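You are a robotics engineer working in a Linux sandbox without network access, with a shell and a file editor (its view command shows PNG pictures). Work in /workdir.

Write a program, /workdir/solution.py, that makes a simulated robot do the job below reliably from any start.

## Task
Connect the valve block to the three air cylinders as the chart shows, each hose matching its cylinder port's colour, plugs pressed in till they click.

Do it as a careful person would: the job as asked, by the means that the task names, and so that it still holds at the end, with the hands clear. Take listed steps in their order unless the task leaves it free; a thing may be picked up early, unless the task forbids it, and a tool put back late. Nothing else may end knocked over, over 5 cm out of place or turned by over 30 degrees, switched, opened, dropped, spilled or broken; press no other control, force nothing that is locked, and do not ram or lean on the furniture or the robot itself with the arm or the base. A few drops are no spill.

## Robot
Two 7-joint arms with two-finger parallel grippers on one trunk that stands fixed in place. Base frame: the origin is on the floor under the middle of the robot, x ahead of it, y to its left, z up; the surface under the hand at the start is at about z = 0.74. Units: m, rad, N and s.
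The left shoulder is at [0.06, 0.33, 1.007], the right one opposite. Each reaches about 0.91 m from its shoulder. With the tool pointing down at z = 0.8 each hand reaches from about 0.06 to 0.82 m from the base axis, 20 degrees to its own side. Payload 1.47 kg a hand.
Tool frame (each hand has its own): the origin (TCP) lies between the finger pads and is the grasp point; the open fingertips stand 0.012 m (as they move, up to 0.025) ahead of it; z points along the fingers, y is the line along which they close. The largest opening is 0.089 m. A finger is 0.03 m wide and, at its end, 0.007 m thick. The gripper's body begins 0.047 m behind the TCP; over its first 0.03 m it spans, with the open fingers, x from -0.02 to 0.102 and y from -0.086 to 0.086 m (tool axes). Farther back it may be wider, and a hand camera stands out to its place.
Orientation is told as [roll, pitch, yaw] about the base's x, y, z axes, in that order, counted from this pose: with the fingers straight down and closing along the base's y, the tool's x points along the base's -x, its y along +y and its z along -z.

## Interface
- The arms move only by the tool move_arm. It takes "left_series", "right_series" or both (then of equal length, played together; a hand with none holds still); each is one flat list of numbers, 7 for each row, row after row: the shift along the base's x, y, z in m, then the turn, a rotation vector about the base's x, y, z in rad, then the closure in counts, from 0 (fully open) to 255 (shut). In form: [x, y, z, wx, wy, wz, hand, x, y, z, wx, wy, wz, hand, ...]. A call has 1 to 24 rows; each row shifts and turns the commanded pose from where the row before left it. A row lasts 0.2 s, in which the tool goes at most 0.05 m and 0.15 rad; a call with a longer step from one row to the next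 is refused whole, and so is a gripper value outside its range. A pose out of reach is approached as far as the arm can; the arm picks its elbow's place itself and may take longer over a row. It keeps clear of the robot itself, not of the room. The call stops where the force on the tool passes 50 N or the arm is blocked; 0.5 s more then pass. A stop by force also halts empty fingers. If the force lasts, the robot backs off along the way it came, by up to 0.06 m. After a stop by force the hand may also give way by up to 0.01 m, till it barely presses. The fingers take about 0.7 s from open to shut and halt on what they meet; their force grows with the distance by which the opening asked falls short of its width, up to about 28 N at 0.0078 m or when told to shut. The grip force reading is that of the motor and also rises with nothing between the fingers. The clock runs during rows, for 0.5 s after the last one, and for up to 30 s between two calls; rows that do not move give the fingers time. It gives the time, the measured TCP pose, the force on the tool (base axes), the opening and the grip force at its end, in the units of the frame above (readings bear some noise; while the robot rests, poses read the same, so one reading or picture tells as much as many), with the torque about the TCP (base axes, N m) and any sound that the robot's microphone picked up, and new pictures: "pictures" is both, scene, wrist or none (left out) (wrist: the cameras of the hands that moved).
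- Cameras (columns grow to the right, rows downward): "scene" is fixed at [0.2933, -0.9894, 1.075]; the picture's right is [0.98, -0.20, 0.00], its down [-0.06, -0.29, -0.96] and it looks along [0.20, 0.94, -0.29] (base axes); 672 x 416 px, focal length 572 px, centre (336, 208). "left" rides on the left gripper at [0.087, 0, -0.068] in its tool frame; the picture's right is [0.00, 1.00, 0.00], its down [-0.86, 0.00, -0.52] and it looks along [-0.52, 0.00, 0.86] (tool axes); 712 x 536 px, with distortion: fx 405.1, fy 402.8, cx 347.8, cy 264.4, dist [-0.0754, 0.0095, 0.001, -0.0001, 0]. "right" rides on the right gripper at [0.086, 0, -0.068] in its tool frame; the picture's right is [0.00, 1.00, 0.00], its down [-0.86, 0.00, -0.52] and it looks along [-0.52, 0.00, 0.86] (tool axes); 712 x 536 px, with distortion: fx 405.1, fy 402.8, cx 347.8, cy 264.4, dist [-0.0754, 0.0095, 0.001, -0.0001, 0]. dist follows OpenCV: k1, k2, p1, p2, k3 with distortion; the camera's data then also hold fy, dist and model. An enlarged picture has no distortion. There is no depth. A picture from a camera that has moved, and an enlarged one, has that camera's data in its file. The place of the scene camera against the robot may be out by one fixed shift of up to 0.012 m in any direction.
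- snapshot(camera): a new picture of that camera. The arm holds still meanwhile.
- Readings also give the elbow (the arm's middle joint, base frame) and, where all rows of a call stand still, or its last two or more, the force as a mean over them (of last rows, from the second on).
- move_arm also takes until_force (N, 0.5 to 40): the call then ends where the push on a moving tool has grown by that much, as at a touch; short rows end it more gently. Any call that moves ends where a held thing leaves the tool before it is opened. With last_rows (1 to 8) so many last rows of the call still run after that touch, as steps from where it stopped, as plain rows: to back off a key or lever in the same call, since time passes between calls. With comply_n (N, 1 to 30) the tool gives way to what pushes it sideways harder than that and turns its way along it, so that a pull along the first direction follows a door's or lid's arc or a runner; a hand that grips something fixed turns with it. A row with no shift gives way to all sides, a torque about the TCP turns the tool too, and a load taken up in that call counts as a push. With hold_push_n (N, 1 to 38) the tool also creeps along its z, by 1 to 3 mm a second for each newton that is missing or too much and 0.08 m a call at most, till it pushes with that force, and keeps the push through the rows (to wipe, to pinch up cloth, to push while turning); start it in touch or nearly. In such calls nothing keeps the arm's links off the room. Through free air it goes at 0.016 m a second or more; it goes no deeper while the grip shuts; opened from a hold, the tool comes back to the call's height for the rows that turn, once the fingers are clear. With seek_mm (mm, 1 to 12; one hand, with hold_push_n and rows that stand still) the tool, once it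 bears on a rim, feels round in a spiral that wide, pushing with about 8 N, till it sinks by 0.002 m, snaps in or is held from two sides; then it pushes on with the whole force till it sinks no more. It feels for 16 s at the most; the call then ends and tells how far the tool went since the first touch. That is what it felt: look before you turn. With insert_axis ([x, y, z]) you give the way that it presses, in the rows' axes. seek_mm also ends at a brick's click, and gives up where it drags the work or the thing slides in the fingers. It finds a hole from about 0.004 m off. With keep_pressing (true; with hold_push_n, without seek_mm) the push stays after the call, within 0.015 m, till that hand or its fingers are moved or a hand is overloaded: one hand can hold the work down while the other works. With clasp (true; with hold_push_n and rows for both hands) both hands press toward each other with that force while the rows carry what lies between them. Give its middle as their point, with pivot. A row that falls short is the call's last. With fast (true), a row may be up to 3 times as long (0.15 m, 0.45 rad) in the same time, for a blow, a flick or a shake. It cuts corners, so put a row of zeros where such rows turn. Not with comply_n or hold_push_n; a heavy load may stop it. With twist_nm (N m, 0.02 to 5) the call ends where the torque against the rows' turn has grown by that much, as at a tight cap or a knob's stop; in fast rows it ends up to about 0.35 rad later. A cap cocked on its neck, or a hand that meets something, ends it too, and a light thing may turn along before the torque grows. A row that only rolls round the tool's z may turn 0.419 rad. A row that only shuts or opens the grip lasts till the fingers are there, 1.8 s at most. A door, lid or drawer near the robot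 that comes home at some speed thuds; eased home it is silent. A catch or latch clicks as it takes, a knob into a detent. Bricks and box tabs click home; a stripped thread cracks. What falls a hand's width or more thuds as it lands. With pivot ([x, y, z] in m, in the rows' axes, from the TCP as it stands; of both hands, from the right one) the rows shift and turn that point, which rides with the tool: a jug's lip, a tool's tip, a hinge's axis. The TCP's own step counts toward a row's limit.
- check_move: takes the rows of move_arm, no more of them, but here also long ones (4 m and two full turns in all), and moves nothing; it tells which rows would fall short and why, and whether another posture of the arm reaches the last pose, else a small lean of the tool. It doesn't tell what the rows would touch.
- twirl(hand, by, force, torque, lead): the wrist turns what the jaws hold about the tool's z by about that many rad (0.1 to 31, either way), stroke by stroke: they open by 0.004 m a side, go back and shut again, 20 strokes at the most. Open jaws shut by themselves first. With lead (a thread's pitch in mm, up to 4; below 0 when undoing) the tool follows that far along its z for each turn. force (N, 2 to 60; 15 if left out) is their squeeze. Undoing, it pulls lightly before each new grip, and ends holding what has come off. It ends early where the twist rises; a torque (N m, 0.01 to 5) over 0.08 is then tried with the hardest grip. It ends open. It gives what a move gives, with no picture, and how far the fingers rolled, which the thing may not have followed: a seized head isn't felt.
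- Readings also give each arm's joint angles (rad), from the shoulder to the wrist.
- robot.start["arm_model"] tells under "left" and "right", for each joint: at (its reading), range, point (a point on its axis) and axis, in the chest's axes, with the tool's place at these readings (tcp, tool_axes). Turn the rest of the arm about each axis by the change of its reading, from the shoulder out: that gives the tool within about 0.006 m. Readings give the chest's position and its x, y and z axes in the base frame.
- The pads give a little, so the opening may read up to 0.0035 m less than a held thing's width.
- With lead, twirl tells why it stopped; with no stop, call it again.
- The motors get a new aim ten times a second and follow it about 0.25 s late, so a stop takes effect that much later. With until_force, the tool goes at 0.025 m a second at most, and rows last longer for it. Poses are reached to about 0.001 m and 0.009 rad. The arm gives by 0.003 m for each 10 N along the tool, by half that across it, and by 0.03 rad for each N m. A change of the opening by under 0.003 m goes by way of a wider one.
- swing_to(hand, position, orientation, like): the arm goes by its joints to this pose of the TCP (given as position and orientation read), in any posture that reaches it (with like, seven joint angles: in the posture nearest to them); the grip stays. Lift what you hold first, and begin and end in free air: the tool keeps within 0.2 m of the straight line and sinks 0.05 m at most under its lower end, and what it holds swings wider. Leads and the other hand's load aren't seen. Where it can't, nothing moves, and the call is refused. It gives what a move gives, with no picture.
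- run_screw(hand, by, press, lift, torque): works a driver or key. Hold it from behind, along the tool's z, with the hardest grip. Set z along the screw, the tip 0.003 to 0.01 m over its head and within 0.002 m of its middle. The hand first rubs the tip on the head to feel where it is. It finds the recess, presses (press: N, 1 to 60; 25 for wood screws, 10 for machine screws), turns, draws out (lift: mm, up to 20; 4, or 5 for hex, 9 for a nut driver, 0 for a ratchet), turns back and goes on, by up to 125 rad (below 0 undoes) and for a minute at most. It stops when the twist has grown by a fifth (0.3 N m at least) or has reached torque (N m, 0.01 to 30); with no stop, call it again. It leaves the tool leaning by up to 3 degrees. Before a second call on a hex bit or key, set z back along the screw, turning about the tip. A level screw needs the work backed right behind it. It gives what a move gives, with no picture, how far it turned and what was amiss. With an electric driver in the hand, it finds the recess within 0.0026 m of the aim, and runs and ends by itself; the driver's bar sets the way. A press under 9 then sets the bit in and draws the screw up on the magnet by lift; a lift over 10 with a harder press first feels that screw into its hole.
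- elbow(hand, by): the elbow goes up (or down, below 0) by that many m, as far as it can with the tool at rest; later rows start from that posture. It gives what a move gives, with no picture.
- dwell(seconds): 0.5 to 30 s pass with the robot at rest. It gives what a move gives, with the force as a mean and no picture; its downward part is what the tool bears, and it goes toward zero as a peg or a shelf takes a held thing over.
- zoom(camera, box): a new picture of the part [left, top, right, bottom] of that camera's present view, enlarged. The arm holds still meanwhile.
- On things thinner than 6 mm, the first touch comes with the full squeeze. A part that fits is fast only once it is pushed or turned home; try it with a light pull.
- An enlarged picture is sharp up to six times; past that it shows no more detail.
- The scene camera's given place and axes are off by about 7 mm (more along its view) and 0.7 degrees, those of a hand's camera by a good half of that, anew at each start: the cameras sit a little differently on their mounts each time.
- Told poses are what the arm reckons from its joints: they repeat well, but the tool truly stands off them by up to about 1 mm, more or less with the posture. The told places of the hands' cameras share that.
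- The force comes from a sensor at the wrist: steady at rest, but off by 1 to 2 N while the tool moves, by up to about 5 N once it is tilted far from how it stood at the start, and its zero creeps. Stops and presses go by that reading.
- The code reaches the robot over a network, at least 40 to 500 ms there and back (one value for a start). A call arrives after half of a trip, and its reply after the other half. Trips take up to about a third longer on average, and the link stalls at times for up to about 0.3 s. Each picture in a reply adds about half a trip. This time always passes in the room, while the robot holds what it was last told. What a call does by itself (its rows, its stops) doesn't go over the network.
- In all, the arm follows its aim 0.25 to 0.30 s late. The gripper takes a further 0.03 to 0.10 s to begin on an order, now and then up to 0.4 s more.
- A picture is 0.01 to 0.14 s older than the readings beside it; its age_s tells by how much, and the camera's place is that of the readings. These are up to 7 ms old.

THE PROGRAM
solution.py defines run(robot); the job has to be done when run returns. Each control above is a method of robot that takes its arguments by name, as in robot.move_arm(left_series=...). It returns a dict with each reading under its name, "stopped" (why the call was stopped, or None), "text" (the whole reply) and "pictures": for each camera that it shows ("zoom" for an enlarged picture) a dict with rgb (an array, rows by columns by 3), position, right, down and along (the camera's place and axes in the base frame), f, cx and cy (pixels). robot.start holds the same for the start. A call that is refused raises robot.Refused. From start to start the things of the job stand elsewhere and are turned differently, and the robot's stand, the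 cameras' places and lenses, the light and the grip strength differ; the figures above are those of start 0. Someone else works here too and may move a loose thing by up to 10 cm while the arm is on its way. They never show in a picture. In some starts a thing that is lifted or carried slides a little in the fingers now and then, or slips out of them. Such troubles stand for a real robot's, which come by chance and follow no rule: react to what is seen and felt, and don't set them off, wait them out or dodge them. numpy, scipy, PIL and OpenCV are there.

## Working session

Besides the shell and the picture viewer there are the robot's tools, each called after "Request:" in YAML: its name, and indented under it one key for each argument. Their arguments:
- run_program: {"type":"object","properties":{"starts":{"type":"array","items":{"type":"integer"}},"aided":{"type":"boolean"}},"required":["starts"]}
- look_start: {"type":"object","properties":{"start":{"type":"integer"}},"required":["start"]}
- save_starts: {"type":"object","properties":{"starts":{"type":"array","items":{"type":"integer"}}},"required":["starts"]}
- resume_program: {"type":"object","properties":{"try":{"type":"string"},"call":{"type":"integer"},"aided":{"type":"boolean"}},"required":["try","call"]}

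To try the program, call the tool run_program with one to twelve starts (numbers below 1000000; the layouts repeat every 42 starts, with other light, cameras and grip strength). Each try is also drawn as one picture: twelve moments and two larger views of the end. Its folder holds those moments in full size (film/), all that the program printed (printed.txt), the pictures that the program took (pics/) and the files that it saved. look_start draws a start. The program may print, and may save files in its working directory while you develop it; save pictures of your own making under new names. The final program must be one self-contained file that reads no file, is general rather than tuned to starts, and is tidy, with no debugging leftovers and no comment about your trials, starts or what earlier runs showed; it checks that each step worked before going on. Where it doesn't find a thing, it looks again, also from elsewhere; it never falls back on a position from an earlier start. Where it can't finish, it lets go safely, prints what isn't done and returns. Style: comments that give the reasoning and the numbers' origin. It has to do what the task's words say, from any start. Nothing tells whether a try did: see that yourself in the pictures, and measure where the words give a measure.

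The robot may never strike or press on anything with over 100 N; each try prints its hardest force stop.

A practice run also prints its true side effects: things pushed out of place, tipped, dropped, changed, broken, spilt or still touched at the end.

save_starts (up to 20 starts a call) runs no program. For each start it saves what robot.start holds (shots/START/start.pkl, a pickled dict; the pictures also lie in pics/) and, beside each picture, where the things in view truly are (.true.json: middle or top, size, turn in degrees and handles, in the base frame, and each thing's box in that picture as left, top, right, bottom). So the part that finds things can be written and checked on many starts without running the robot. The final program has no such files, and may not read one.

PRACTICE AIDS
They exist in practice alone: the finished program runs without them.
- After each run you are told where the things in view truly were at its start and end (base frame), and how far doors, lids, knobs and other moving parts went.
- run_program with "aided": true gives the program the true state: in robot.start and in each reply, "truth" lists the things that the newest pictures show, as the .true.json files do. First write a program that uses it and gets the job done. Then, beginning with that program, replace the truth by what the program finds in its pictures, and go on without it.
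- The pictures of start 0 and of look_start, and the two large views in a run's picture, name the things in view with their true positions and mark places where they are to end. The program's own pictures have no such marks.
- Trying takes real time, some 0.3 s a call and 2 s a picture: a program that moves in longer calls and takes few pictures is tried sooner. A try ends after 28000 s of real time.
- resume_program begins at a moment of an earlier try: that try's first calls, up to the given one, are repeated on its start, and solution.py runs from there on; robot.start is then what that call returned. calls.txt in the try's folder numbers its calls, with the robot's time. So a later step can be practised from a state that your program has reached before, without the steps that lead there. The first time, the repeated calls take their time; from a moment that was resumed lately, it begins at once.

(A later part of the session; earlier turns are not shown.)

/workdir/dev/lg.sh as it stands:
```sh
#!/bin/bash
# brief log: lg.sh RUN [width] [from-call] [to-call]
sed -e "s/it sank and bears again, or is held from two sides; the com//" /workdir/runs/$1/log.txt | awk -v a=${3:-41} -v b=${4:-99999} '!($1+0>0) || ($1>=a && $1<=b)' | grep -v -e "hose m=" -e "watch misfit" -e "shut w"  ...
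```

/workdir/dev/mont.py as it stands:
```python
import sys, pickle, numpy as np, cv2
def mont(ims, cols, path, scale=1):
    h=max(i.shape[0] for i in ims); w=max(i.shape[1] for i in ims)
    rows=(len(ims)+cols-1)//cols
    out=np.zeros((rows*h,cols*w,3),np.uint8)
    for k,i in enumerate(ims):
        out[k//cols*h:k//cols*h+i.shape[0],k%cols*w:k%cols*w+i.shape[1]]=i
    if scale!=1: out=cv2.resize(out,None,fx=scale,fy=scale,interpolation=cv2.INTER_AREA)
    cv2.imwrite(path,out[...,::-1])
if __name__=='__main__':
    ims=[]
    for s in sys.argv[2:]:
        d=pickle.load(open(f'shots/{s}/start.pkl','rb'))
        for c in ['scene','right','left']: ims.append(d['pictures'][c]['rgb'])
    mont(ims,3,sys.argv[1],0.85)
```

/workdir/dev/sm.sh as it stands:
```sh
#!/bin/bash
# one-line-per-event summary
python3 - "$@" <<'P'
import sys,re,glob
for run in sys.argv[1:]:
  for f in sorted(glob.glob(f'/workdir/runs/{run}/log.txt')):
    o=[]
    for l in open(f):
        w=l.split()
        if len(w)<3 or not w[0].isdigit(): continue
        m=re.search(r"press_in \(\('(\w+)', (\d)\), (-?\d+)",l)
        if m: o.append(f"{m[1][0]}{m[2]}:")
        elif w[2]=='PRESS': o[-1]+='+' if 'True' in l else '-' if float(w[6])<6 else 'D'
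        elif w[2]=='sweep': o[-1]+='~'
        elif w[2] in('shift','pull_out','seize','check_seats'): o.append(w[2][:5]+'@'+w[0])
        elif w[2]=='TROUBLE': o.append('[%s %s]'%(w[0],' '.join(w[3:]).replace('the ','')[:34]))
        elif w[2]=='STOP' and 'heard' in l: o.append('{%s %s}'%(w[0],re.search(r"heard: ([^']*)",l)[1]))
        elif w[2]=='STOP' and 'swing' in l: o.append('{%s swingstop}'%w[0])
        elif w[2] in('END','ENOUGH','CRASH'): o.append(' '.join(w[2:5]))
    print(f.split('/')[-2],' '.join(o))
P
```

Request:
run_program:
  starts: [102,62,65,67,68,69,70,71,74,75]

```text
start 102: the program ran to its end; ended at 1822 s after 825 calls; force stops 0; side effects: none; picture: runs/035_start102/film.png
truly, at the start (base frame, m): blue air hose middle [0.69, 0.16, 0.743]; blue hose plug middle [0.581, 0.226, 0.747], turned -113.0 degrees; blue hose plug middle [0.563, 0.183, 0.747], turned -113.0 degrees; red air hose middle [0.736, -0.171, 0.743]; red hose plug middle [0.607, -0.177, 0.747], turned -77.0 degrees; red hose plug middle [0.618, -0.223, 0.747], turned -77.0 degrees; blue air hose middle [0.589, 0.259, 0.743]; blue hose plug middle [0.478, 0.32, 0.747], turned -111.0 degrees; blue hose plug middle [0.461, 0.276, 0.747], turned -111.0 degrees; blue air hose middle [0.602, 0.435, 0.743]; blue hose plug middle [0.474, 0.426, 0.747], turned -75.0 degrees; blue hose plug middle [0.486, 0.381, 0.747], turned -75.0 degrees; red air hose middle [0.614, -0.321, 0.743]; red hose plug middle [0.497, -0.269, 0.747], turned -104.0 degrees; red hose plug middle [0.486, -0.314, 0.747], turned -104.0 degrees; red air hose middle [0.788, -0.383, 0.743]
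truly, at the end (base frame, m): blue air hose middle [0.549, 0.043, 0.797]; blue hose plug middle [0.528, 0.1, 0.787], turned -96.0 degrees; blue hose plug middle [0.62, -0.004, 0.787], turned -103.0 degrees; red air hose middle [0.63, 0.05, 0.897]; red hose plug middle [0.528, 0.058, 0.788], turned -77.0 degrees; red hose plug middle [0.7, 0.09, 0.787], turned -25.0 degrees; blue air hose middle [0.594, -0.019, 0.797]; blue hose plug middle [0.62, -0.1, 0.787], turned 23.0 degrees; blue hose plug middle [0.528, 0.016, 0.787], turned -86.0 degrees; blue air hose middle [0.588, 0.027, 0.891]; blue hose plug middle [0.528, -0.026, 0.787], turned -152.0 degrees; blue hose plug middle [0.62, 0.09, 0.787], turned 180.0 degrees; red air hose middle [0.59, -0.069, 0.805]; red hose plug middle [0.528, -0.11, 0.787], turned 15.0 degrees; red hose plug middle [0.7, -0.005, 0.787], turned 28.0 degrees; red air hose middle [0.63, -0.138, 0.857]

start 62: the program ran to its end; ended at 2379 s after 926 calls; force stops 0; side effects: none; picture: runs/035_start62/film.png
truly, at the start (base frame, m): blue air hose middle [0.569, 0.186, 0.744]; blue hose plug middle [0.437, 0.173, 0.747], turned -78.0 degrees; blue hose plug middle [0.46, 0.126, 0.747], turned -73.0 degrees; red air hose middle [0.679, -0.335, 0.743]; red hose plug middle [0.568, -0.27, 0.747], turned -110.0 degrees; red hose plug middle [0.552, -0.314, 0.747], turned -110.0 degrees; blue air hose middle [0.645, 0.153, 0.743]; blue hose plug middle [0.516, 0.154, 0.747], turned -76.0 degrees; blue hose plug middle [0.525, 0.108, 0.747], turned -80.0 degrees; blue air hose middle [0.681, 0.279, 0.743]; blue hose plug middle [0.553, 0.292, 0.747], turned -85.0 degrees; blue hose plug middle [0.557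, 0.245, 0.747], turned -85.0 degrees; red air hose middle [0.591, -0.435, 0.743]; red hose plug middle [0.476, -0.377, 0.747], turned -106.0 degrees; red hose plug middle [0.463, -0.422, 0.747], turned -106.0 degrees; red air hose middle [0.643, -0.551, 0.743]
truly, at the end (base frame, m): blue air hose middle [0.621, -0.109, 0.813]; blue hose plug middle [0.62, -0.199, 0.787], turned -146.0 degrees; blue hose plug middle [0.528, -0.084, 0.787], turned -89.0 degrees; red air hose middle [0.631, -0.045, 0.887]; red hose plug middle [0.528, -0.042, 0.787], turned -79.0 degrees; red hose plug middle [0.7, -0.01, 0.787], turned -30.0 degrees; blue air hose middle [0.605, -0.03, 0.884]; blue hose plug middle [0.62, -0.105, 0.788], turned -101.0 degrees; blue hose plug middle [0.528, 0.0, 0.787], turned -100.0 degrees; blue air hose middle [0.604, -0.072, 0.889]; blue hose plug middle [0.528, -0.126, 0.787], turned -139.0 degrees; blue hose plug middle [0.62, -0.01, 0.787], turned -105.0 degrees; red air hose middle [0.629, -0.152, 0.817]; red hose plug middle [0.528, -0.21, 0.787], turned -81.0 degrees; red hose plug middle [0.7, -0.105, 0.788], turned 53.0 degrees; red air hose middle [0.621, -0.153, 0.884]

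start 65: the program ran to its end; ended at 2793 s after 1253 calls; force stops 0; side effects: none; picture: runs/035_start65/film.png
truly, at the start (base frame, m): blue air hose middle [0.695, 0.289, 0.743]; blue hose plug middle [0.568, 0.309, 0.747], turned -88.0 degrees; blue hose plug middle [0.569, 0.262, 0.747], turned -88.0 degrees; red air hose middle [0.54, -0.201, 0.743]; red hose plug middle [0.413, -0.185, 0.747], turned -87.0 degrees; red hose plug middle [0.415, -0.232, 0.747], turned -87.0 degrees; blue air hose middle [0.596, 0.385, 0.743]; blue hose plug middle [0.471, 0.357, 0.747], turned -67.0 degrees; blue hose plug middle [0.49, 0.313, 0.747], turned -67.0 degrees; blue air hose middle [0.685, 0.375, 0.747]; blue hose plug middle [0.591, 0.465, 0.747], turned -123.0 degrees; blue hose plug middle [0.565, 0.417, 0.749], turned -121.0 degrees; red air hose middle [0.688, -0.34, 0.743]; red hose plug middle [0.599, -0.248, 0.747], turned -126.0 degrees; red hose plug middle [0.572, -0.286, 0.747], turned -126.0 degrees; red air hose middle [0.524, -0.265, 0.747]
truly, at the end (base frame, m): blue air hose middle [0.508, 0.046, 0.855]; blue hose plug middle [0.57, 0.046, 0.787], turned 148.0 degrees; blue hose plug middle [0.478, 0.15, 0.787], turned -99.0 degrees; red air hose middle [0.596, -0.088, 0.842]; red hose plug middle [0.478, -0.018, 0.788], turned 137.0 degrees; red hose plug middle [0.65, -0.05, 0.787], turned 127.0 degrees; blue air hose middle [0.563, 0.051, 0.87]; blue hose plug middle [0.478, 0.024, 0.788], turned 163.0 degrees; blue hose plug middle [0.57, 0.14, 0.787], turned -150.0 degrees; blue air hose middle [0.572, 0.029, 0.819]; blue hose plug middle [0.57, -0.05, 0.787], turned 170.0 degrees; blue hose plug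 middle [0.478, 0.066, 0.787], turned -73.0 degrees; red air hose middle [0.541, 0.031, 0.829]; red hose plug middle [0.478, -0.06, 0.787], turned -77.0 degrees; red hose plug middle [0.65, 0.045, 0.787], turned 118.0 degrees; red air hose middle [0.58, 0.052, 0.815]

start 67: the program ran to its end; ended at 1970 s after 836 calls; force stops 0; side effects: none; picture: runs/035_start67/film.png
truly, at the start (base frame, m): blue air hose middle [0.714, 0.075, 0.743]; blue hose plug middle [0.591, 0.112, 0.747], turned -96.0 degrees; blue hose plug middle [0.586, 0.065, 0.747], turned -96.0 degrees; red air hose middle [0.671, -0.317, 0.743]; red hose plug middle [0.547, -0.286, 0.747], turned -93.0 degrees; red hose plug middle [0.544, -0.333, 0.747], turned -93.0 degrees; blue air hose middle [0.59, 0.227, 0.743]; blue hose plug middle [0.46, 0.236, 0.747], turned -78.0 degrees; blue hose plug middle [0.47, 0.19, 0.747], turned -78.0 degrees; blue air hose middle [0.719, 0.272, 0.743]; blue hose plug middle [0.598, 0.314, 0.747], turned -98.0 degrees; blue hose plug middle [0.591, 0.267, 0.747], turned -98.0 degrees; red air hose middle [0.687, -0.411, 0.743]; red hose plug middle [0.565, -0.373, 0.747], turned -97.0 degrees; red hose plug middle [0.559, -0.419, 0.747], turned -97.0 degrees; red air hose middle [0.608, -0.563, 0.743]
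truly, at the end (base frame, m): blue air hose middle [0.622, -0.12, 0.821]; blue hose plug middle [0.528, -0.084, 0.787], turned -79.0 degrees; blue hose plug middle [0.62, -0.2, 0.787], turned 30.0 degrees; red air hose middle [0.63, -0.094, 0.832]; red hose plug middle [0.528, -0.042, 0.787], turned -79.0 degrees; red hose plug middle [0.7, -0.01, 0.787], turned -16.0 degrees; blue air hose middle [0.557, -0.103, 0.855]; blue hose plug middle [0.62, -0.104, 0.788], turned 144.0 degrees; blue hose plug middle [0.528, 0.0, 0.787], turned -102.0 degrees; blue air hose middle [0.62, -0.078, 0.856]; blue hose plug middle [0.528, -0.126, 0.788], turned -77.0 degrees; blue hose plug middle [0.62, -0.01, 0.788], turned -172.0 degrees; red air hose middle [0.593, -0.099, 0.839]; red hose plug middle [0.528, -0.209, 0.787], turned -74.0 degrees; red hose plug middle [0.7, -0.105, 0.787], turned 132.0 degrees; red air hose middle [0.622, -0.146, 0.876]

start 68: the program ran to its end; ended at 2292 s after 1072 calls; force stops 0; side effects: none; picture: runs/035_start68/film.png
truly, at the start (base frame, m): blue air hose middle [0.646, 0.36, 0.743]; blue hose plug middle [0.517, 0.353, 0.747], turned -75.0 degrees; blue hose plug middle [0.529, 0.307, 0.747], turned -75.0 degrees; red air hose middle [0.649, -0.079, 0.743]; red hose plug middle [0.518, -0.077, 0.747], turned -72.0 degrees; red hose plug middle [0.532, -0.121, 0.747], turned -72.0 degrees; blue air hose middle [0.786, 0.438, 0.743]; blue hose plug middle [0.658, 0.449, 0.747], turned -85.0 degrees; blue hose plug middle [0.663, 0.402, 0.747], turned -85.0 degrees; blue air hose middle [0.672, 0.499, 0.743]; blue hose plug middle [0.544, 0.481, 0.747], turned -72.0 degrees; blue hose plug middle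 [0.559, 0.437, 0.747], turned -72.0 degrees; red air hose middle [0.606, -0.201, 0.743]; red hose plug middle [0.483, -0.236, 0.747], turned -64.0 degrees; red hose plug middle [0.503, -0.278, 0.747], turned -64.0 degrees; red air hose middle [0.76, -0.302, 0.743]
truly, at the end (base frame, m): blue air hose middle [0.608, 0.1, 0.832]; blue hose plug middle [0.578, 0.117, 0.789], turned -78.0 degrees; blue hose plug middle [0.67, 0.0, 0.788], turned -81.0 degrees; red air hose middle [0.645, 0.119, 0.854]; red hose plug middle [0.75, 0.19, 0.787], turned -151.0 degrees; red hose plug middle [0.578, 0.158, 0.788], turned -76.0 degrees; blue air hose middle [0.648, 0.141, 0.889]; blue hose plug middle [0.67, 0.19, 0.788], turned -156.0 degrees; blue hose plug middle [0.578, 0.074, 0.787], turned 4.0 degrees; blue air hose middle [0.593, 0.131, 0.833]; blue hose plug middle [0.67, 0.095, 0.787], turned 85.0 degrees; blue hose plug middle [0.577, 0.2, 0.788], turned -105.0 degrees; red air hose middle [0.642, 0.094, 0.843]; red hose plug middle [0.578, -0.01, 0.787], turned -71.0 degrees; red hose plug middle [0.75, 0.095, 0.787], turned 47.0 degrees; red air hose middle [0.672, 0.046, 0.883]

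start 69: the program ran to its end; ended at 2015 s after 886 calls; force stops 0; side effects: none; picture: runs/035_start69/film.png
truly, at the start (base frame, m): blue air hose middle [0.603, 0.227, 0.743]; blue hose plug middle [0.486, 0.25, 0.747], turned -69.0 degrees; blue hose plug middle [0.502, 0.206, 0.747], turned -69.0 degrees; red air hose middle [0.58, -0.274, 0.743]; red hose plug middle [0.474, -0.201, 0.747], turned -114.0 degrees; red hose plug middle [0.455, -0.243, 0.747], turned -114.0 degrees; blue air hose middle [0.502, 0.315, 0.745]; blue hose plug middle [0.379, 0.309, 0.747], turned -76.0 degrees; blue hose plug middle [0.38, 0.266, 0.747], turned -76.0 degrees; blue air hose middle [0.471, 0.382, 0.743]; blue hose plug middle [0.35, 0.429, 0.747], turned -100.0 degrees; blue hose plug middle [0.344, 0.382, 0.747], turned -101.0 degrees; red air hose middle [0.506, -0.222, 0.748]; red hose plug middle [0.382, -0.212, 0.747], turned -87.0 degrees; red hose plug middle [0.384, -0.259, 0.747], turned -87.0 degrees; red air hose middle [0.483, -0.492, 0.743]
truly, at the end (base frame, m): blue air hose middle [0.52, -0.069, 0.827]; blue hose plug middle [0.428, 0.016, 0.788], turned -82.0 degrees; blue hose plug middle [0.52, -0.1, 0.787], turned 91.0 degrees; red air hose middle [0.512, -0.007, 0.819]; red hose plug middle [0.428, -0.11, 0.788], turned -75.0 degrees; red hose plug middle [0.6, -0.005, 0.788], turned 21.0 degrees; blue air hose middle [0.522, 0.036, 0.825]; blue hose plug middle [0.52, -0.004, 0.787], turned 175.0 degrees; blue hose plug middle [0.428, 0.1, 0.787], turned -95.0 degrees; blue air hose middle [0.505, 0.006, 0.883]; blue hose plug middle [0.428, -0.026, 0.787], turned -171.0 degrees; blue hose plug middle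 [0.52, 0.09, 0.787], turned -159.0 degrees; red air hose middle [0.53, 0.105, 0.816]; red hose plug middle [0.428, 0.058, 0.787], turned -87.0 degrees; red hose plug middle [0.6, 0.09, 0.787], turned -37.0 degrees; red air hose middle [0.521, -0.057, 0.884]

start 70: the program ran to its end; ended at 2189 s after 1049 calls; force stops 0; side effects: none; picture: runs/035_start70/film.png
truly, at the start (base frame, m): blue air hose middle [0.604, 0.217, 0.743]; blue hose plug middle [0.5, 0.285, 0.747], turned -122.0 degrees; blue hose plug middle [0.476, 0.245, 0.747], turned -122.0 degrees; red air hose middle [0.532, -0.14, 0.743]; red hose plug middle [0.405, -0.116, 0.747], turned -90.0 degrees; red hose plug middle [0.405, -0.163, 0.747], turned -90.0 degrees; blue air hose middle [0.695, 0.353, 0.743]; blue hose plug middle [0.577, 0.405, 0.747], turned -103.0 degrees; blue hose plug middle [0.567, 0.359, 0.747], turned -103.0 degrees; blue air hose middle [0.688, 0.519, 0.743]; blue hose plug middle [0.562, 0.493, 0.747], turned -68.0 degrees; blue hose plug middle [0.58, 0.449, 0.747], turned -68.0 degrees; red air hose middle [0.642, -0.195, 0.743]; red hose plug middle [0.515, -0.219, 0.747], turned -69.0 degrees; red hose plug middle [0.532, -0.263, 0.747], turned -69.0 degrees; red air hose middle [0.639, -0.318, 0.743]
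truly, at the end (base frame, m): blue air hose middle [0.546, 0.137, 0.807]; blue hose plug middle [0.57, 0.046, 0.787], turned 169.0 degrees; blue hose plug middle [0.478, 0.15, 0.788], turned -104.0 degrees; red air hose middle [0.572, 0.191, 0.813]; red hose plug middle [0.478, 0.108, 0.789], turned -65.0 degrees; red hose plug middle [0.65, 0.14, 0.787], turned -18.0 degrees; blue air hose middle [0.499, 0.025, 0.81]; blue hose plug middle [0.57, -0.05, 0.788], turned 39.0 degrees; blue hose plug middle [0.478, 0.066, 0.787], turned -82.0 degrees; blue air hose middle [0.56, 0.047, 0.869]; blue hose plug middle [0.478, 0.024, 0.788], turned -145.0 degrees; blue hose plug middle [0.57, 0.14, 0.787], turned -161.0 degrees; red air hose middle [0.548, 0.035, 0.813]; red hose plug middle [0.478, -0.06, 0.787], turned -81.0 degrees; red hose plug middle [0.65, 0.045, 0.787], turned 30.0 degrees; red air hose middle [0.575, 0.011, 0.868]

start 71: the program ran to its end; ended at 2435 s after 1064 calls; force stops 0; side effects: none; picture: runs/035_start71/film.png
truly, at the start (base frame, m): blue air hose middle [0.691, 0.189, 0.743]; blue hose plug middle [0.594, 0.223, 0.747], turned -119.0 degrees; blue hose plug middle [0.571, 0.182, 0.747], turned -119.0 degrees; red air hose middle [0.657, -0.209, 0.743]; red hose plug middle [0.548, -0.185, 0.747], turned -76.0 degrees; red hose plug middle [0.559, -0.231, 0.747], turned -76.0 degrees; blue air hose middle [0.535, 0.263, 0.743]; blue hose plug middle [0.418, 0.305, 0.747], turned -107.0 degrees; blue hose plug middle [0.404, 0.26, 0.747], turned -107.0 degrees; blue air hose middle [0.592, 0.407, 0.743]; blue hose plug middle [0.478, 0.465, 0.747], turned -106.0 degrees; blue hose plug middle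 [0.465, 0.419, 0.747], turned -106.0 degrees; red air hose middle [0.568, -0.199, 0.746]; red hose plug middle [0.442, -0.222, 0.747], turned -66.0 degrees; red hose plug middle [0.462, -0.265, 0.747], turned -66.0 degrees; red air hose middle [0.513, -0.307, 0.743]
truly, at the end (base frame, m): blue air hose middle [0.551, 0.105, 0.823]; blue hose plug middle [0.478, 0.1, 0.787], turned -75.0 degrees; blue hose plug middle [0.57, -0.005, 0.787], turned -121.0 degrees; red air hose middle [0.601, -0.026, 0.858]; red hose plug middle [0.478, -0.11, 0.787], turned -78.0 degrees; red hose plug middle [0.65, -0.005, 0.788], turned -43.0 degrees; blue air hose middle [0.57, -0.033, 0.81]; blue hose plug middle [0.57, -0.1, 0.787], turned 88.0 degrees; blue hose plug middle [0.478, 0.016, 0.787], turned -81.0 degrees; blue air hose middle [0.563, -0.008, 0.86]; blue hose plug middle [0.478, -0.026, 0.787], turned -147.0 degrees; blue hose plug middle [0.57, 0.091, 0.788], turned -97.0 degrees; red air hose middle [0.553, 0.13, 0.798]; red hose plug middle [0.478, 0.058, 0.789], turned -72.0 degrees; red hose plug middle [0.65, 0.09, 0.79], turned -32.0 degrees; red air hose middle [0.57, -0.061, 0.887]

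start 74: the program ran to its end; ended at 2400 s after 1115 calls; force stops 0; side effects: none; picture: runs/035_start74/film.png
truly, at the start (base frame, m): blue air hose middle [0.699, 0.234, 0.743]; blue hose plug middle [0.587, 0.173, 0.747], turned -51.0 degrees; blue hose plug middle [0.617, 0.136, 0.747], turned -51.0 degrees; red air hose middle [0.732, -0.325, 0.743]; red hose plug middle [0.616, -0.27, 0.747], turned -105.0 degrees; red hose plug middle [0.604, -0.315, 0.747], turned -105.0 degrees; blue air hose middle [0.602, 0.173, 0.748]; blue hose plug middle [0.498, 0.246, 0.747], turned -115.0 degrees; blue hose plug middle [0.478, 0.203, 0.747], turned -115.0 degrees; blue air hose middle [0.703, 0.354, 0.743]; blue hose plug middle [0.586, 0.407, 0.747], turned -104.0 degrees; blue hose plug middle [0.575, 0.362, 0.747], turned -104.0 degrees; red air hose middle [0.571, -0.326, 0.745]; red hose plug middle [0.443, -0.326, 0.747], turned -77.0 degrees; red hose plug middle [0.453, -0.373, 0.747], turned -77.0 degrees; red air hose middle [0.624, -0.466, 0.743]
truly, at the end (base frame, m): blue air hose middle [0.531, -0.056, 0.833]; blue hose plug middle [0.62, -0.055, 0.787], turned 123.0 degrees; blue hose plug middle [0.528, 0.05, 0.787], turned -102.0 degrees; red air hose middle [0.596, -0.052, 0.85]; red hose plug middle [0.528, -0.16, 0.787], turned -82.0 degrees; red hose plug middle [0.7, -0.055, 0.787], turned -27.0 degrees; blue air hose middle [0.558, -0.154, 0.815]; blue hose plug middle [0.62, -0.15, 0.787], turned 169.0 degrees; blue hose plug middle [0.528, -0.034, 0.788], turned -84.0 degrees; blue air hose middle [0.599, -0.037, 0.888]; blue hose plug middle [0.527, -0.076, 0.787], turned 123.0 degrees; blue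 hose plug middle [0.62, 0.04, 0.788], turned -158.0 degrees; red air hose middle [0.64, -0.025, 0.825]; red hose plug middle [0.528, 0.008, 0.788], turned -85.0 degrees; red hose plug middle [0.7, 0.04, 0.787], turned -148.0 degrees; red air hose middle [0.622, -0.097, 0.879]

start 75: the program ran to its end; ended at 1563 s after 750 calls; force stops 0; side effects: none; picture: runs/035_start75/film.png
truly, at the start (base frame, m): blue air hose middle [0.48, 0.265, 0.743]; blue hose plug middle [0.375, 0.318, 0.747], turned -124.0 degrees; blue hose plug middle [0.349, 0.279, 0.747], turned -124.0 degrees; red air hose middle [0.467, -0.141, 0.743]; red hose plug middle [0.367, -0.061, 0.747], turned -119.0 degrees; red hose plug middle [0.343, -0.101, 0.747], turned -117.0 degrees; blue air hose middle [0.582, 0.434, 0.743]; blue hose plug middle [0.454, 0.423, 0.747], turned -75.0 degrees; blue hose plug middle [0.467, 0.378, 0.747], turned -75.0 degrees; blue air hose middle [0.441, 0.436, 0.743]; blue hose plug middle [0.357, 0.411, 0.747], turned -110.0 degrees; blue hose plug middle [0.341, 0.367, 0.747], turned -110.0 degrees; red air hose middle [0.493, -0.265, 0.748]; red hose plug middle [0.402, -0.185, 0.747], turned 43.0 degrees; red hose plug middle [0.37, -0.236, 0.747], turned 81.0 degrees; red air hose middle [0.514, -0.256, 0.746]
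truly, at the end (base frame, m): blue air hose middle [0.527, 0.085, 0.823]; blue hose plug middle [0.52, 0.0, 0.787], turned -92.0 degrees; blue hose plug middle [0.428, 0.116, 0.788], turned -84.0 degrees; red air hose middle [0.522, 0.239, 0.824]; red hose plug middle [0.428, 0.158, 0.787], turned -78.0 degrees; red hose plug middle [0.6, 0.19, 0.787], turned -26.0 degrees; blue air hose middle [0.523, 0.173, 0.821]; blue hose plug middle [0.52, 0.095, 0.787], turned -168.0 degrees; blue hose plug middle [0.428, 0.2, 0.787], turned -141.0 degrees; blue air hose middle [0.5, 0.103, 0.876]; blue hose plug middle [0.428, 0.074, 0.788], turned -57.0 degrees; blue hose plug middle [0.52, 0.19, 0.788], turned -144.0 degrees; red air hose middle [0.534, 0.027, 0.818]; red hose plug middle [0.428, -0.01, 0.787], turned 92.0 degrees; red hose plug middle [0.6, 0.095, 0.788], turned 97.0 degrees; red air hose middle [0.526, 0.065, 0.861]
```

```bash
cd /workdir/dev; ./sm.sh '035_*' | cut -c1-1000; cat /workdir/runs/035_*/printed.txt | head
```

```text
035_start102 v1:+ r0:+ v2:+ b2:+ [298 right arm was stopped on its way] v5:+ r1:+ v0:+ b1:+ r2:+ shift@599 v4:+ b0:+ v3:-+ check@801 END real 2186
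035_start62 v1:+ r0:+ v2:+ b2:-+ v5:+ r1:+ v0:+ [465 fingers did not close on barrel] b1:+ r2:+ v4:+ [661 left hand is held back by a hose] [699 left hand is held back by a hose] [735 left hand is held back by a hose] [774 left hand is held back by a hose] b0:+ v3:+ check@903 END real 2762
035_start65 v1:+ r0:DD [173 plug did not get over its port] pull_@207 seize@207 {214 pop} [231 right hand is held back by a hose] v1:D+ shift@306 shift@338 r0:+ v2:-+ b2:+ v5:+ r1:DD [638 plug did not get over its port] pull_@672 seize@672 {679 pop} v5: [722 plug has slid too far in fingers] shift@734 v5:+ r1:+ v0:+ b1:--+ r2:+ v4:+ b0:+ [1151 fingers met something on their way] v3:+ check@1231 END real 3676
035_start67 v1:+ r0:-+ v2:+ b2:+ v5:+ r1:+ v0:+ [463 fingers did not close on barrel] b1:+ r2:+ v4:+ [664 left hand is held back by a hose] b0:+ [716 right arm has no free way there] [716 right arm has no free way there] [716 right arm has no free way there] [716 right arm has no free way there] v3:-+ check@810 END real 2354
035_start68 v1:+ r0:+ v2:+ b2:+ [273 left hand is held back by a hose] v5:+ {350 thud} [352 right hand is held back by a hose] r1:+ v0:+ b1:-+ [535 left hand is held back by a hose] [539 left hand is held back by a hose] {542 pop} shift@578 [587 hose is caught somewhere] pull_@618 seize@618 {626 pop} v1:+ shift@679 [692 right hand is held back by a hose] r0:+ r2:+ [827 hose slipped out of fingers] v4:+ shift@893 b0:+ v3:+ check@1046 END real 3152
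035_start69 v1:+ r0:+ v2:-+ b2:+ v5:+ r1:+ v0:+ b1:DD~-DD~-+ r2:+ v4:+ b0:--+ v3:+ check@858 END real 2550
035_start70 v1:+ r0:----+ v2:+ shift@261 b2:----+ v5:+ r1:+ shift@477 [487 left hand is held back by a hose] v0:+ [574 left hand is held back by a hose] b1:+ [629 left hand is held back by a hose] [633 left hand is held back by a hose] {634 pop} {639 thud, thud} pull_@685 seize@685 {692 pop} v0:+ b1:+ r2:+ v4:+ b0:+ v3:+ check@1013 END real 2921
035_start71 v1:+ r0:+ v2:+ b2:+ v5:+ r1:+ v0:+ b1: [471 plug has slid too far in fingers] shift@485 [496 left hand is held back by a hose] b1:+ [554 left hand is held back by a hose] [558 left hand is held back by a hose] {561 pop} [562 left hand is held back by a hose] [567 left hand is held back by a hose] [571 left hand is held back by a hose] {572 thud} shift@602 [610 hose slipped out of fingers] shift@627 v0:+ r2:+ shift@765 v4:+ b0:+ v3:+ check@955 seize@994D check@1031 END real 3087
035_start74 v1:+ r0:----- [186 plug did not get over its port] shift@214 [228 right hand is held back by a hose] shift@247 [256 hose is caught somewhere] shift@272 [283 right hand is held back by a hose] shift@302 [312 hose is caught somewhere] pull_@329 seize@329 {336 pop} v1:--+ r0:+ v2:+ b2:+ v5:--+ r1:+ v0:+ [748 fingers did not close on barrel] b1:+ r2:+ [882 right hand is held back by a hose] v4:--+ b0:+ v3:+ check@1085 END real 3130
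035_start75 v1:+ r0:+ v2:+ b2:+ v5:+ r1:-+ v0:+ b1:+ r2:+ v4:+ b0:+ v3:+ check@711 END real 1988
```

```bash
cd /workdir/dev; ./lg.sh 035_start71 200 505 640; echo ...; awk '$1>=950' /workdir/runs/035_start71/log.txt | grep -e seat -e PRESS -e seize -e rises | cut -c1-200 | head -50
```

```text
 512 1217.8 free end [(valve, 0)] [([0.06, 0.27, 0.75], [-0.7, 0.7, -0.0])]
 512 1217.8 connect (1, (blue, 1))
 512 1217.8 take_plug (left, < [0.543 0.266 0.747] [-0.75 0.66 -0. ] 0.93>, angle 56)
 516 1240.0 felt left 22s 0.06/2/1
 527 1264.4 felt left 17s 0.10/1/1 0.17/2/1 0.17/1/0 0.32/2/0 0.12/1/1
 527 1264.4 press_in ((blue, 1), -80)
 541 1287.4 PRESS left True depth 13.9 off along -1.6 across -0.6 Fend [ 4.3 -3.8 -1.4] | 3/2 6/3 9/4 10/6 11/10 13/10 16/13S 16/-1
 545 1293.5 STOP move_arm stopped in row 2 (left hand): F changed by as much as was asked [] [-1.4, -3.0, -0.5]
 546 1295.0 STOP move_arm stopped in row 2 (left hand): F changed by as much as was asked [] [-1.9, -3.9, -1.4]
 547 1295.0 look red
 548 1298.6 STOP move_arm stopped in row 2 (left hand): F changed by as much as was asked [] [-1.1, -4.5, -2.6]
 549 1300.1 felt left 5s 0.24/71/2
 553 1308.3 STOP move_arm stopped in row 2 (left hand): F changed by as much as was asked [] [-1.3, -4.8, -2.9]
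 554 1309.8 felt left 5s 0.24/76/2
 554 1309.8 look red
 555 1313.4 STOP move_arm stopped in row 3 (left hand): F changed by as much as was asked [] [-1.4, -5.3, -4.4]
 556 1315.2 felt left 5s 0.23/57/3
 557 1319.1 STOP move_arm stopped in row 3 (left hand): F changed by as much as was asked [] [-2.1, -6.3, -5.5]
 558 1321.0 felt left 6s 0.32/119/5
 558 1321.0 look red
 559 1324.9 STOP move_arm stopped in row 3 (left hand): F changed by as much as was asked [] [-0.8, -6.5, -6.1]
 560 1326.9 felt left 6s 0.27/72/5
 561 1331.1 STOP move_arm stopped in row 4 (left hand): F changed by as much as was asked [heard: pop] [-0.2, -0.6, 0.0]
 562 1333.3 felt left 6s 0.35/95/6
 562 1333.3 look red
 563 1338.9 STOP move_arm stopped in row 5 (left hand): F changed by as much as was asked [] [1.1, -6.1, -5.5]
 564 1342.5 felt left 9s 0.23/72/8
 566 1351.4 STOP move_arm stopped in row 2 (left hand): F changed by as much as was asked [] [3.3, -7.4, -7.1]
 567 1353.2 felt left 11s 0.19/8/14 0.41/102/3
 567 1353.2 look red
 568 1355.7 STOP move_arm stopped in row 3 (left hand): F changed by as much as was asked [] [3.4, -8.1, -7.5]
 569 1357.5 felt left 4s 0.55/89/4
 570 1359.9 STOP move_arm stopped in row 3 (left hand): F changed by as much as was asked [] [3.4, -7.6, -7.6]
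 571 1361.6 felt left 4s 0.55/88/4
 571 1361.6 look red
 572 1366.6 STOP move_arm [heard: thud] [-0.2, -0.4, 1.0]
 573 1369.0 felt left 7s 0.05/5/10
 589 1394.7 look blue
 602 1423.7 free end [(blue, 1)] [([0.06, 0.1, 0.76], [0.1, -0.6, -0.8])]
 602 1423.7 connect (1, (valve, 0))
 602 1423.7 shift (blue, < [0.534 0.092 0.763] [ 0.05 -0.65 -0.76] 1.25>, 0.012)
 605 1446.0 felt left 22s 0.18/1/0
 610 1456.1 lay_down (left)
 610 1456.1 TROUBLE the hose slipped out of the fingers
 611 1457.4 look blue
 614 1466.7 felt left 9s 0.17/1/1
 627 1483.3 free end [(blue, 1)] [([0.06, 0.11, 0.76], [0.1, -0.9, -0.4])]
 627 1483.3 connect (1, (valve, 0))
 627 1483.3 shift (blue, < [0.534 0.1 0.757] [ 0.06 -0.93 -0.36] 1.35>, 0.012)
 629 1502.5 felt left 19s 0.06/2/0
 634 1512.2 lay_down (left)
 639 1523.9 felt left 12s 0.10/0/1 0.05/1/1 0.08/1/1 0.02/1/1 0.04/1/0
...
 955 2215.7      rises v1:2.0/1.0 r0:0.5/1.3 v2:-1.0/0.9 b2:-1.0/1.3 v5:-0.5/1.2 r1:-1.0/1.4 b1:5.5/1.3 v0:-0.5/1.0 r2:0.5/1.3 v4:4.0/1.2 b0:0.0/1.3 v3:-1.0/1.0
 955 2215.7    check_seats 
 981 2273.8       seat ('valve', 1) 1.0 1.26
 981 2273.8       seat ('red', 0) 1.5 1.31
 981 2273.8       seat ('valve', 2) -0.5 0.91
 981 2273.8       seat ('blue', 2) -0.5 1.25
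 981 2273.8       seat ('valve', 5) -0.5 1.12
 981 2273.8       seat ('red', 1) 0.5 1.04
 981 2273.8       seat ('blue', 1) 2.5 1.28
 994 2301.8       seat ('blue', 1) 3.0 1.33
 994 2301.8     seize (('blue', 1), np.float64(0.003))
1010 2337.3       PRESS left False depth 16.3 off along -2.0 across -1.0 Fend [ 8.1 -4.7  1.2] | 0/5 1/9 2/9 3/12 3/18 4/21 5/22 7/25 6/1
1031 2371.1      rises v1:2.0/1.1 r0:1.0/1.2 v2:-1.0/1.0 b2:-1.0/1.3 v5:1.5/1.1 r1:-1.0/1.3 b1:2.5/1.4 v0:-1.0/1.1 r2:0.0/1.1 v4:-0.5/1.2 b0:2.5/1.3 v3:-1.0/1.1
1031 2371.1    check_seats 
1054 2419.7       seat ('valve', 1) 1.5 1.16
1054 2419.7       seat ('red', 0) 2.0 1.16
1060 2430.9       seat ('red', 0) 1.0 1.57
1060 2430.9       seat ('valve', 2) -0.5 1.08
1060 2430.9       seat ('blue', 2) -0.5 1.13
1060 2430.9       seat ('valve', 5) -0.5 1.14
1060 2430.9       seat ('red', 1) 0.0 1.04
1060 2430.9       seat ('blue', 1) -1.0 1.17
1060 2430.9       seat ('valve', 0) -1.0 1.21
1060 2430.9       seat ('red', 2) -1.0 1.16
1060 2430.9       seat ('valve', 4) -1.0 1.03
1060 2430.9       seat ('blue', 0) -1.0 1.32
1060 2430.9       seat ('valve', 3) -0.5 1.11
1060 2430.9       seat ('valve', 1) 1.5 1.16
1060 2430.9       seat ('red', 0) 2.0 1.16
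1060 2430.9       seat ('valve', 2) -0.5 1.08
1060 2430.9       seat ('blue', 2) -0.5 1.13
1060 2430.9       seat ('valve', 5) -0.5 1.14
1060 2430.9       seat ('red', 1) 0.0 1.04
1060 2430.9       seat ('blue', 1) -1.0 1.17
1060 2430.9       seat ('valve', 0) -1.0 1.21
1060 2430.9       seat ('red', 2) -1.0 1.16
1060 2430.9       seat ('valve', 4) -1.0 1.03
1060 2430.9       seat ('blue', 0) -1.0 1.32
1060 2430.9       seat ('valve', 3) -0.5 1.11
```

View /workdir/runs/035_start71/film.png

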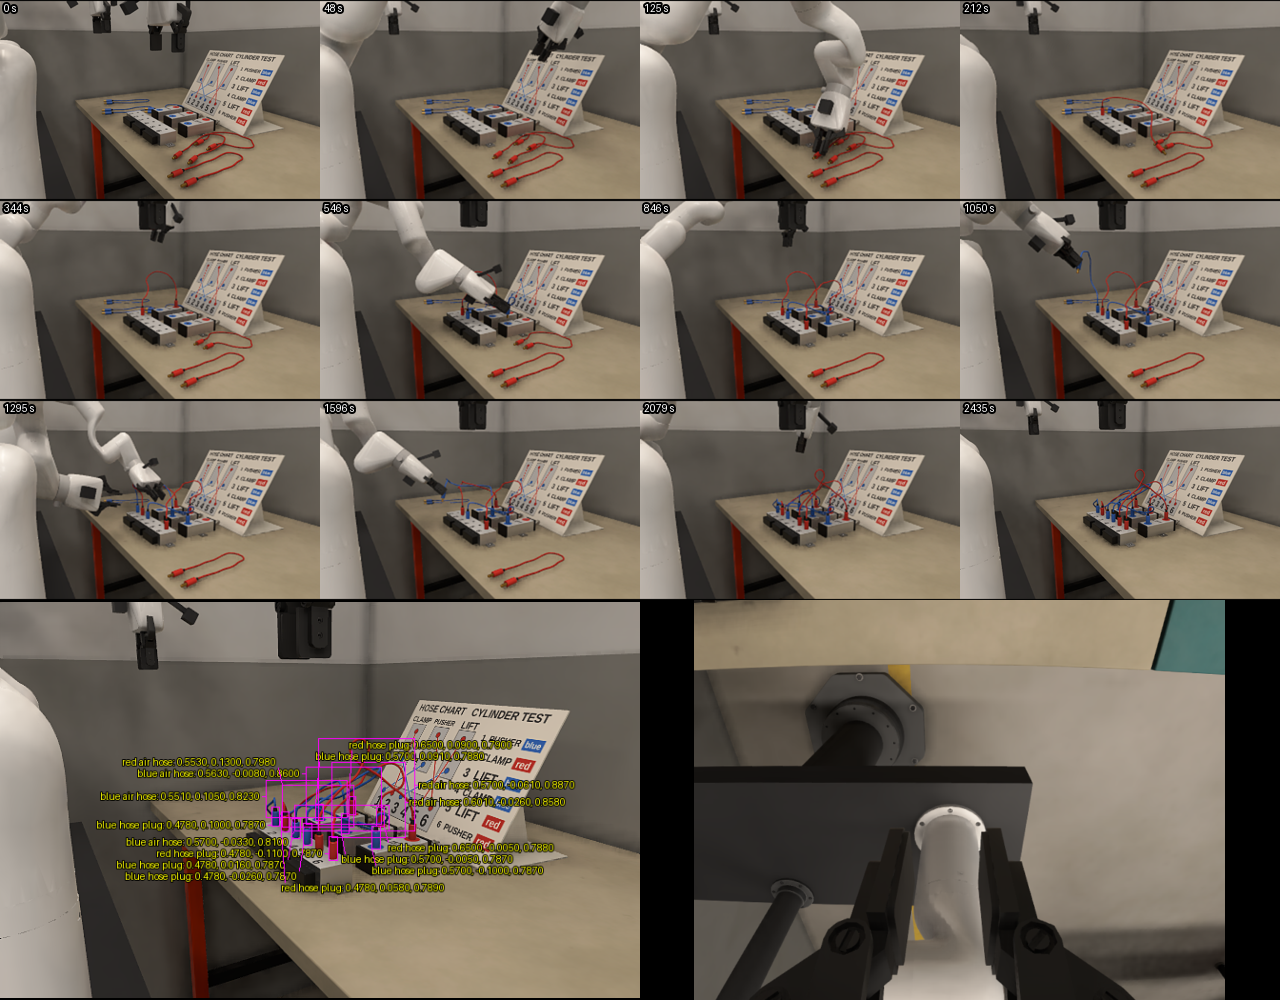

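```bash
cd /workdir/dev; cat pp.py; for r in 68 70 71; do grep -e "press_in" /workdir/runs/035_start$r/log.txt | grep "blue', 1" | cut -c1-120; done; for f in /workdir/runs/03[45]_*; do echo $(basename $f) $(grep "press_in" $f/log.txt | sed -E "s/.*\(\('(.)[a-z]*', (.)\), (-?[0-9]+).*/\1\2:\3/"); done
```

```text
"python3 dev/pp.py run cols scale n1 n2 ... (call numbers, or a-b[:tag])"
import sys,glob,json; sys.path.insert(0,'/workdir/dev')
from mont import mont
import cv2
run,cols,sc=sys.argv[1],int(sys.argv[2]),float(sys.argv[3])
F={int(f.split('/')[-1].split('_')[0]):f for f in glob.glob(f'/workdir/runs/{run}/pics/*.png')}
M=[json.loads(l) for l in open(f'/workdir/runs/{run}/meta.jsonl')]; M=[m for m in M if 'n' in m]
N=sorted(n for n in F if n>0); file={m['n']:F[n] for m,n in zip(M,N)}
ims=[]
for a in sys.argv[4:]:
    a,_,tag=a.partition(':'); lo,_,hi=a.partition('-'); lo=int(lo); hi=int(hi or lo)
    for m in M:
        if lo<=m['n']<=hi and (not tag or m['tag'] in tag.split(',')) and m['n'] in file:
            im=cv2.imread(file[m['n']])[...,::-1].copy(); cv2.putText(im,f"{m['n']} {m['tag']}",(5,25),0,0.9,(255,255,0),2); ims.append(im)
mont(ims,cols,'/workdir/view/a.png',sc)
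 498 1076.8     press_in (('blue', 1), -90, array([-0.4,  0.8,  0.3,  1.5,  0.9,  1.3, -2.2]))
 602 1240.4     press_in (('blue', 1), -90, array([-0.3,  0.4,  0.2,  2. ,  1. ,  1.1, -2.3]))
 753 1575.8     press_in (('blue', 1), -80, array([-0.2,  0.2,  0.2,  2.2,  1.2,  1. , -2.3]))
 449 1057.8     press_in (('blue', 1), -10, array([ 1.1,  0.3,  0.1,  2.5,  1.2, -0.8, -0.4]))
 527 1264.4     press_in (('blue', 1), -80, array([-0.1,  0.2,  0.2,  2.2,  1.3,  0.9, -2.3]))
034_start43 v1:20 r0:40 v2:10 b2:-40 v5:10 r1:30 v5:10 r1:30 v0:-10 b1:30 r2:70 v4:-10 b0:-50 v3:0 v3:0
034_start44 v1:10 r0:40 v2:10 b2:-40 v5:10 r1:70 v0:-10 b1:30 b1:30 r2:60 v4:-10 b0:-50 v3:-10
034_start46 v1:20 r0:40 v1:20 r0:40 v2:10 b2:-40 v5:10 r1:20 v0:-10 b1:-90 r2:80 v4:-10 b0:-70 v3:0
034_start54 v1:10 r0:40 v2:10 b2:0 v5:10 r1:70 r1:90 v0:-10 b1:-80 r2:60 v4:-20 b0:-80 v3:10
034_start56 v1:10 r0:40 v2:10 b2:30 v5:10 r1:80 v0:-10 b1:-90 b1:-80 r2:70 v4:-10 b0:-60 v3:0
034_start58 v1:10 r0:40 v2:10 v2:10 b2:-40 v5:10 r1:30 v0:-10 b1:30 r2:80 v4:-10 b0:-70 v3:0
034_start59 v1:10 r0:40 v2:10 b2:-40 v5:10 r1:90 v0:-10 b1:30 b1:30 r2:60 v4:-10 b0:-60 v3:0
034_start60 v1:10 r0:40
034_start61 v1:10 r0:40 v2:10 b2:-40 v5:10 r1:30 v0:0 b1:-80 r2:70 v4:-10 b0:-60 v3:0
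034_start66 v1:10 r0:40 v2:10 v2:10 b2:-40 v5:0 r1:30 v0:-10 b1:-80 r2:60 v4:-10 b0:-50 b0:-60
035_start102 v1:10 r0:40 v2:10 b2:-40 v5:10 r1:80 v0:-10 b1:30 r2:70 v4:-10 b0:-90 v3:-10
035_start62 v1:10 r0:40 v2:10 b2:-40 v5:10 r1:90 v0:-10 b1:30 r2:60 v4:-10 b0:-60 v3:10
035_start65 v1:20 r0:40 v1:20 r0:40 v2:10 b2:-20 v5:10 r1:90 v5:10 v5:10 r1:90 v0:-10 b1:-90 r2:70 v4:-10 b0:-60 v3:0
035_start67 v1:10 r0:40 v2:10 b2:-40 v5:10 r1:90 v0:-10 b1:-90 r2:60 v4:-10 b0:-60 v3:0
035_start68 v1:20 r0:0 v2:10 b2:-40 v5:10 r1:70 v0:-20 b1:-90 v1:0 r0:0 r2:70 v4:-10 b0:-60 v3:0
035_start69 v1:10 r0:40 v2:10 b2:-20 v5:10 r1:-30 v0:-10 b1:-90 r2:70 v4:-10 b0:-70 v3:0
035_start70 v1:20 r0:40 v2:10 b2:-40 v5:10 r1:30 v0:-10 b1:-90 v0:-10 b1:-80 r2:70 v4:-10 b0:-70 v3:0
035_start71 v1:10 r0:40 v2:10 b2:-40 v5:10 r1:20 v0:-10 b1:-10 b1:-80 v0:-20 r2:70 v4:-10 b0:0 v3:0
035_start74 v1:10 r0:40 v1:10 r0:40 v2:10 b2:-40 v5:10 r1:30 v0:-10 b1:-90 r2:80 v4:-10 b0:-70 v3:0
035_start75 v1:10 r0:40 v2:10 b2:-40 v5:10 r1:90 v0:-50 b1:30 r2:60 v4:-20 b0:-50 v3:0
```

```bash
cd /workdir/dev; python3 pp.py 035_start71 3 0.62 505-600:scene,measure; cp ../view/a.png ../view/b.png; python3 pp.py 035_start68 3 0.62 495-575:scene,measure; cp ../view/a.png ../view/c.png;  ./lg.sh 035_start68 150 490 548;  ./lg.sh 035_start70 150 595 642
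```

```text
 498 1076.8 felt left 15s 0.10/3/0 0.14/2/1 0.31/4/0 0.09/1/0
 498 1076.8 press_in ((blue, 1), -90)
 509 1093.6 PRESS left False depth 0.4 off along -0.9 across -1.9 Fend [ 0.5 -0.5 1.1] | 1/4 1/8 1/1
 522 1104.0 PRESS left True depth 13.1 off along -0.9 across 0.7 Fend [ 2.4 -0.7 2.7] | 3/0 5/3 8/3 10/6 10/8 11/11 15/9S 16/3
 526 1109.7 STOP move_arm stopped in row 5 (left hand): F changed by as much as was asked [] [0.1, -3.6, -1.6]
 527 1111.5 STOP move_arm stopped in row 2 (left hand): F changed by as much as was asked [] [0.7, -4.2, -1.7]
 528 1111.5 look red
 529 1114.0 STOP move_arm stopped in row 2 (left hand): F changed by as much as was asked [] [0.6, -4.3, -1.6]
 530 1115.0 felt left 4s 0.27/142/0
 534 1122.9 STOP move_arm stopped in row 2 (left hand): F changed by as much as was asked [] [0.6, -5.6, -2.5]
 535 1124.0 felt left 4s 0.09/66/1
 535 1124.0 look red
 536 1127.2 STOP move_arm stopped in row 3 (left hand): F changed by as much as was asked [] [2.0, -8.0, -2.4]
 537 1128.6 felt left 5s 0.08/68/3
 538 1132.0 STOP move_arm stopped in row 3 (left hand): F changed by as much as was asked [] [2.9, -8.6, -4.1]
 539 1133.5 felt left 5s 0.15/76/3
 539 1133.5 look red
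 540 1136.8 STOP move_arm stopped in row 3 (left hand): F changed by as much as was asked [] [2.7, -10.3, -4.7]
 541 1138.1 felt left 5s 0.20/94/3
 542 1144.1 STOP move_arm [heard: pop] [-0.4, -0.2, 0.4]
 544 1148.1 felt left 10s 0.06/6/8
 602 1240.4 felt left 19s 0.12/2/1 0.24/2/0 0.29/2/0 0.13/2/1
 602 1240.4 press_in ((blue, 1), -90)
 616 1262.0 PRESS left True depth 13.5 off along -1.6 across 0.2 Fend [ 3.8 -2.4 -1. ] | 3/1 3/6 6/4 10/5 11/9 12/11 16/9S 16/-1
 620 1266.9 STOP move_arm stopped in row 2 (left hand): F changed by as much as was asked [] [-1.4, -0.7, -3.5]
 621 1268.3 STOP move_arm stopped in row 1 (left hand): F changed by as much as was asked [] [-1.8, -1.8, -5.8]
 622 1268.3 look red
 623 1271.0 STOP move_arm stopped in row 2 (left hand): F changed by as much as was asked [] [-1.7, -2.5, -5.8]
 624 1272.0 felt left 4s 0.22/99/1
 628 1281.6 STOP move_arm stopped in row 2 (left hand): F changed by as much as was asked [] [-2.1, -2.2, -7.8]
 629 1282.5 felt left 4s 0.17/78/2
 629 1282.5 look red
 630 1285.3 STOP move_arm stopped in row 2 (left hand): F changed by as much as was asked [] [-1.9, -2.4, -9.0]
 631 1286.5 felt left 4s 0.22/107/2
 632 1290.0 STOP move_arm stopped in row 3 (left hand): F changed by as much as was asked [] [-1.1, -4.8, -10.0]
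 633 1291.8 felt left 5s 0.24/121/4
 633 1291.8 look red
 634 1296.0 STOP move_arm stopped in row 3 (left hand): F changed by as much as was asked [heard: pop] [-0.4, 0.3, 0.9]
 635 1298.2 felt left 6s 0.13/62/10
 639 1313.5 STOP swing_to [heard: thud, thud] [-0.1, -0.5, 0.2]
 640 1315.4 felt left 17s 0.26/2/2 0.01/1/1
```

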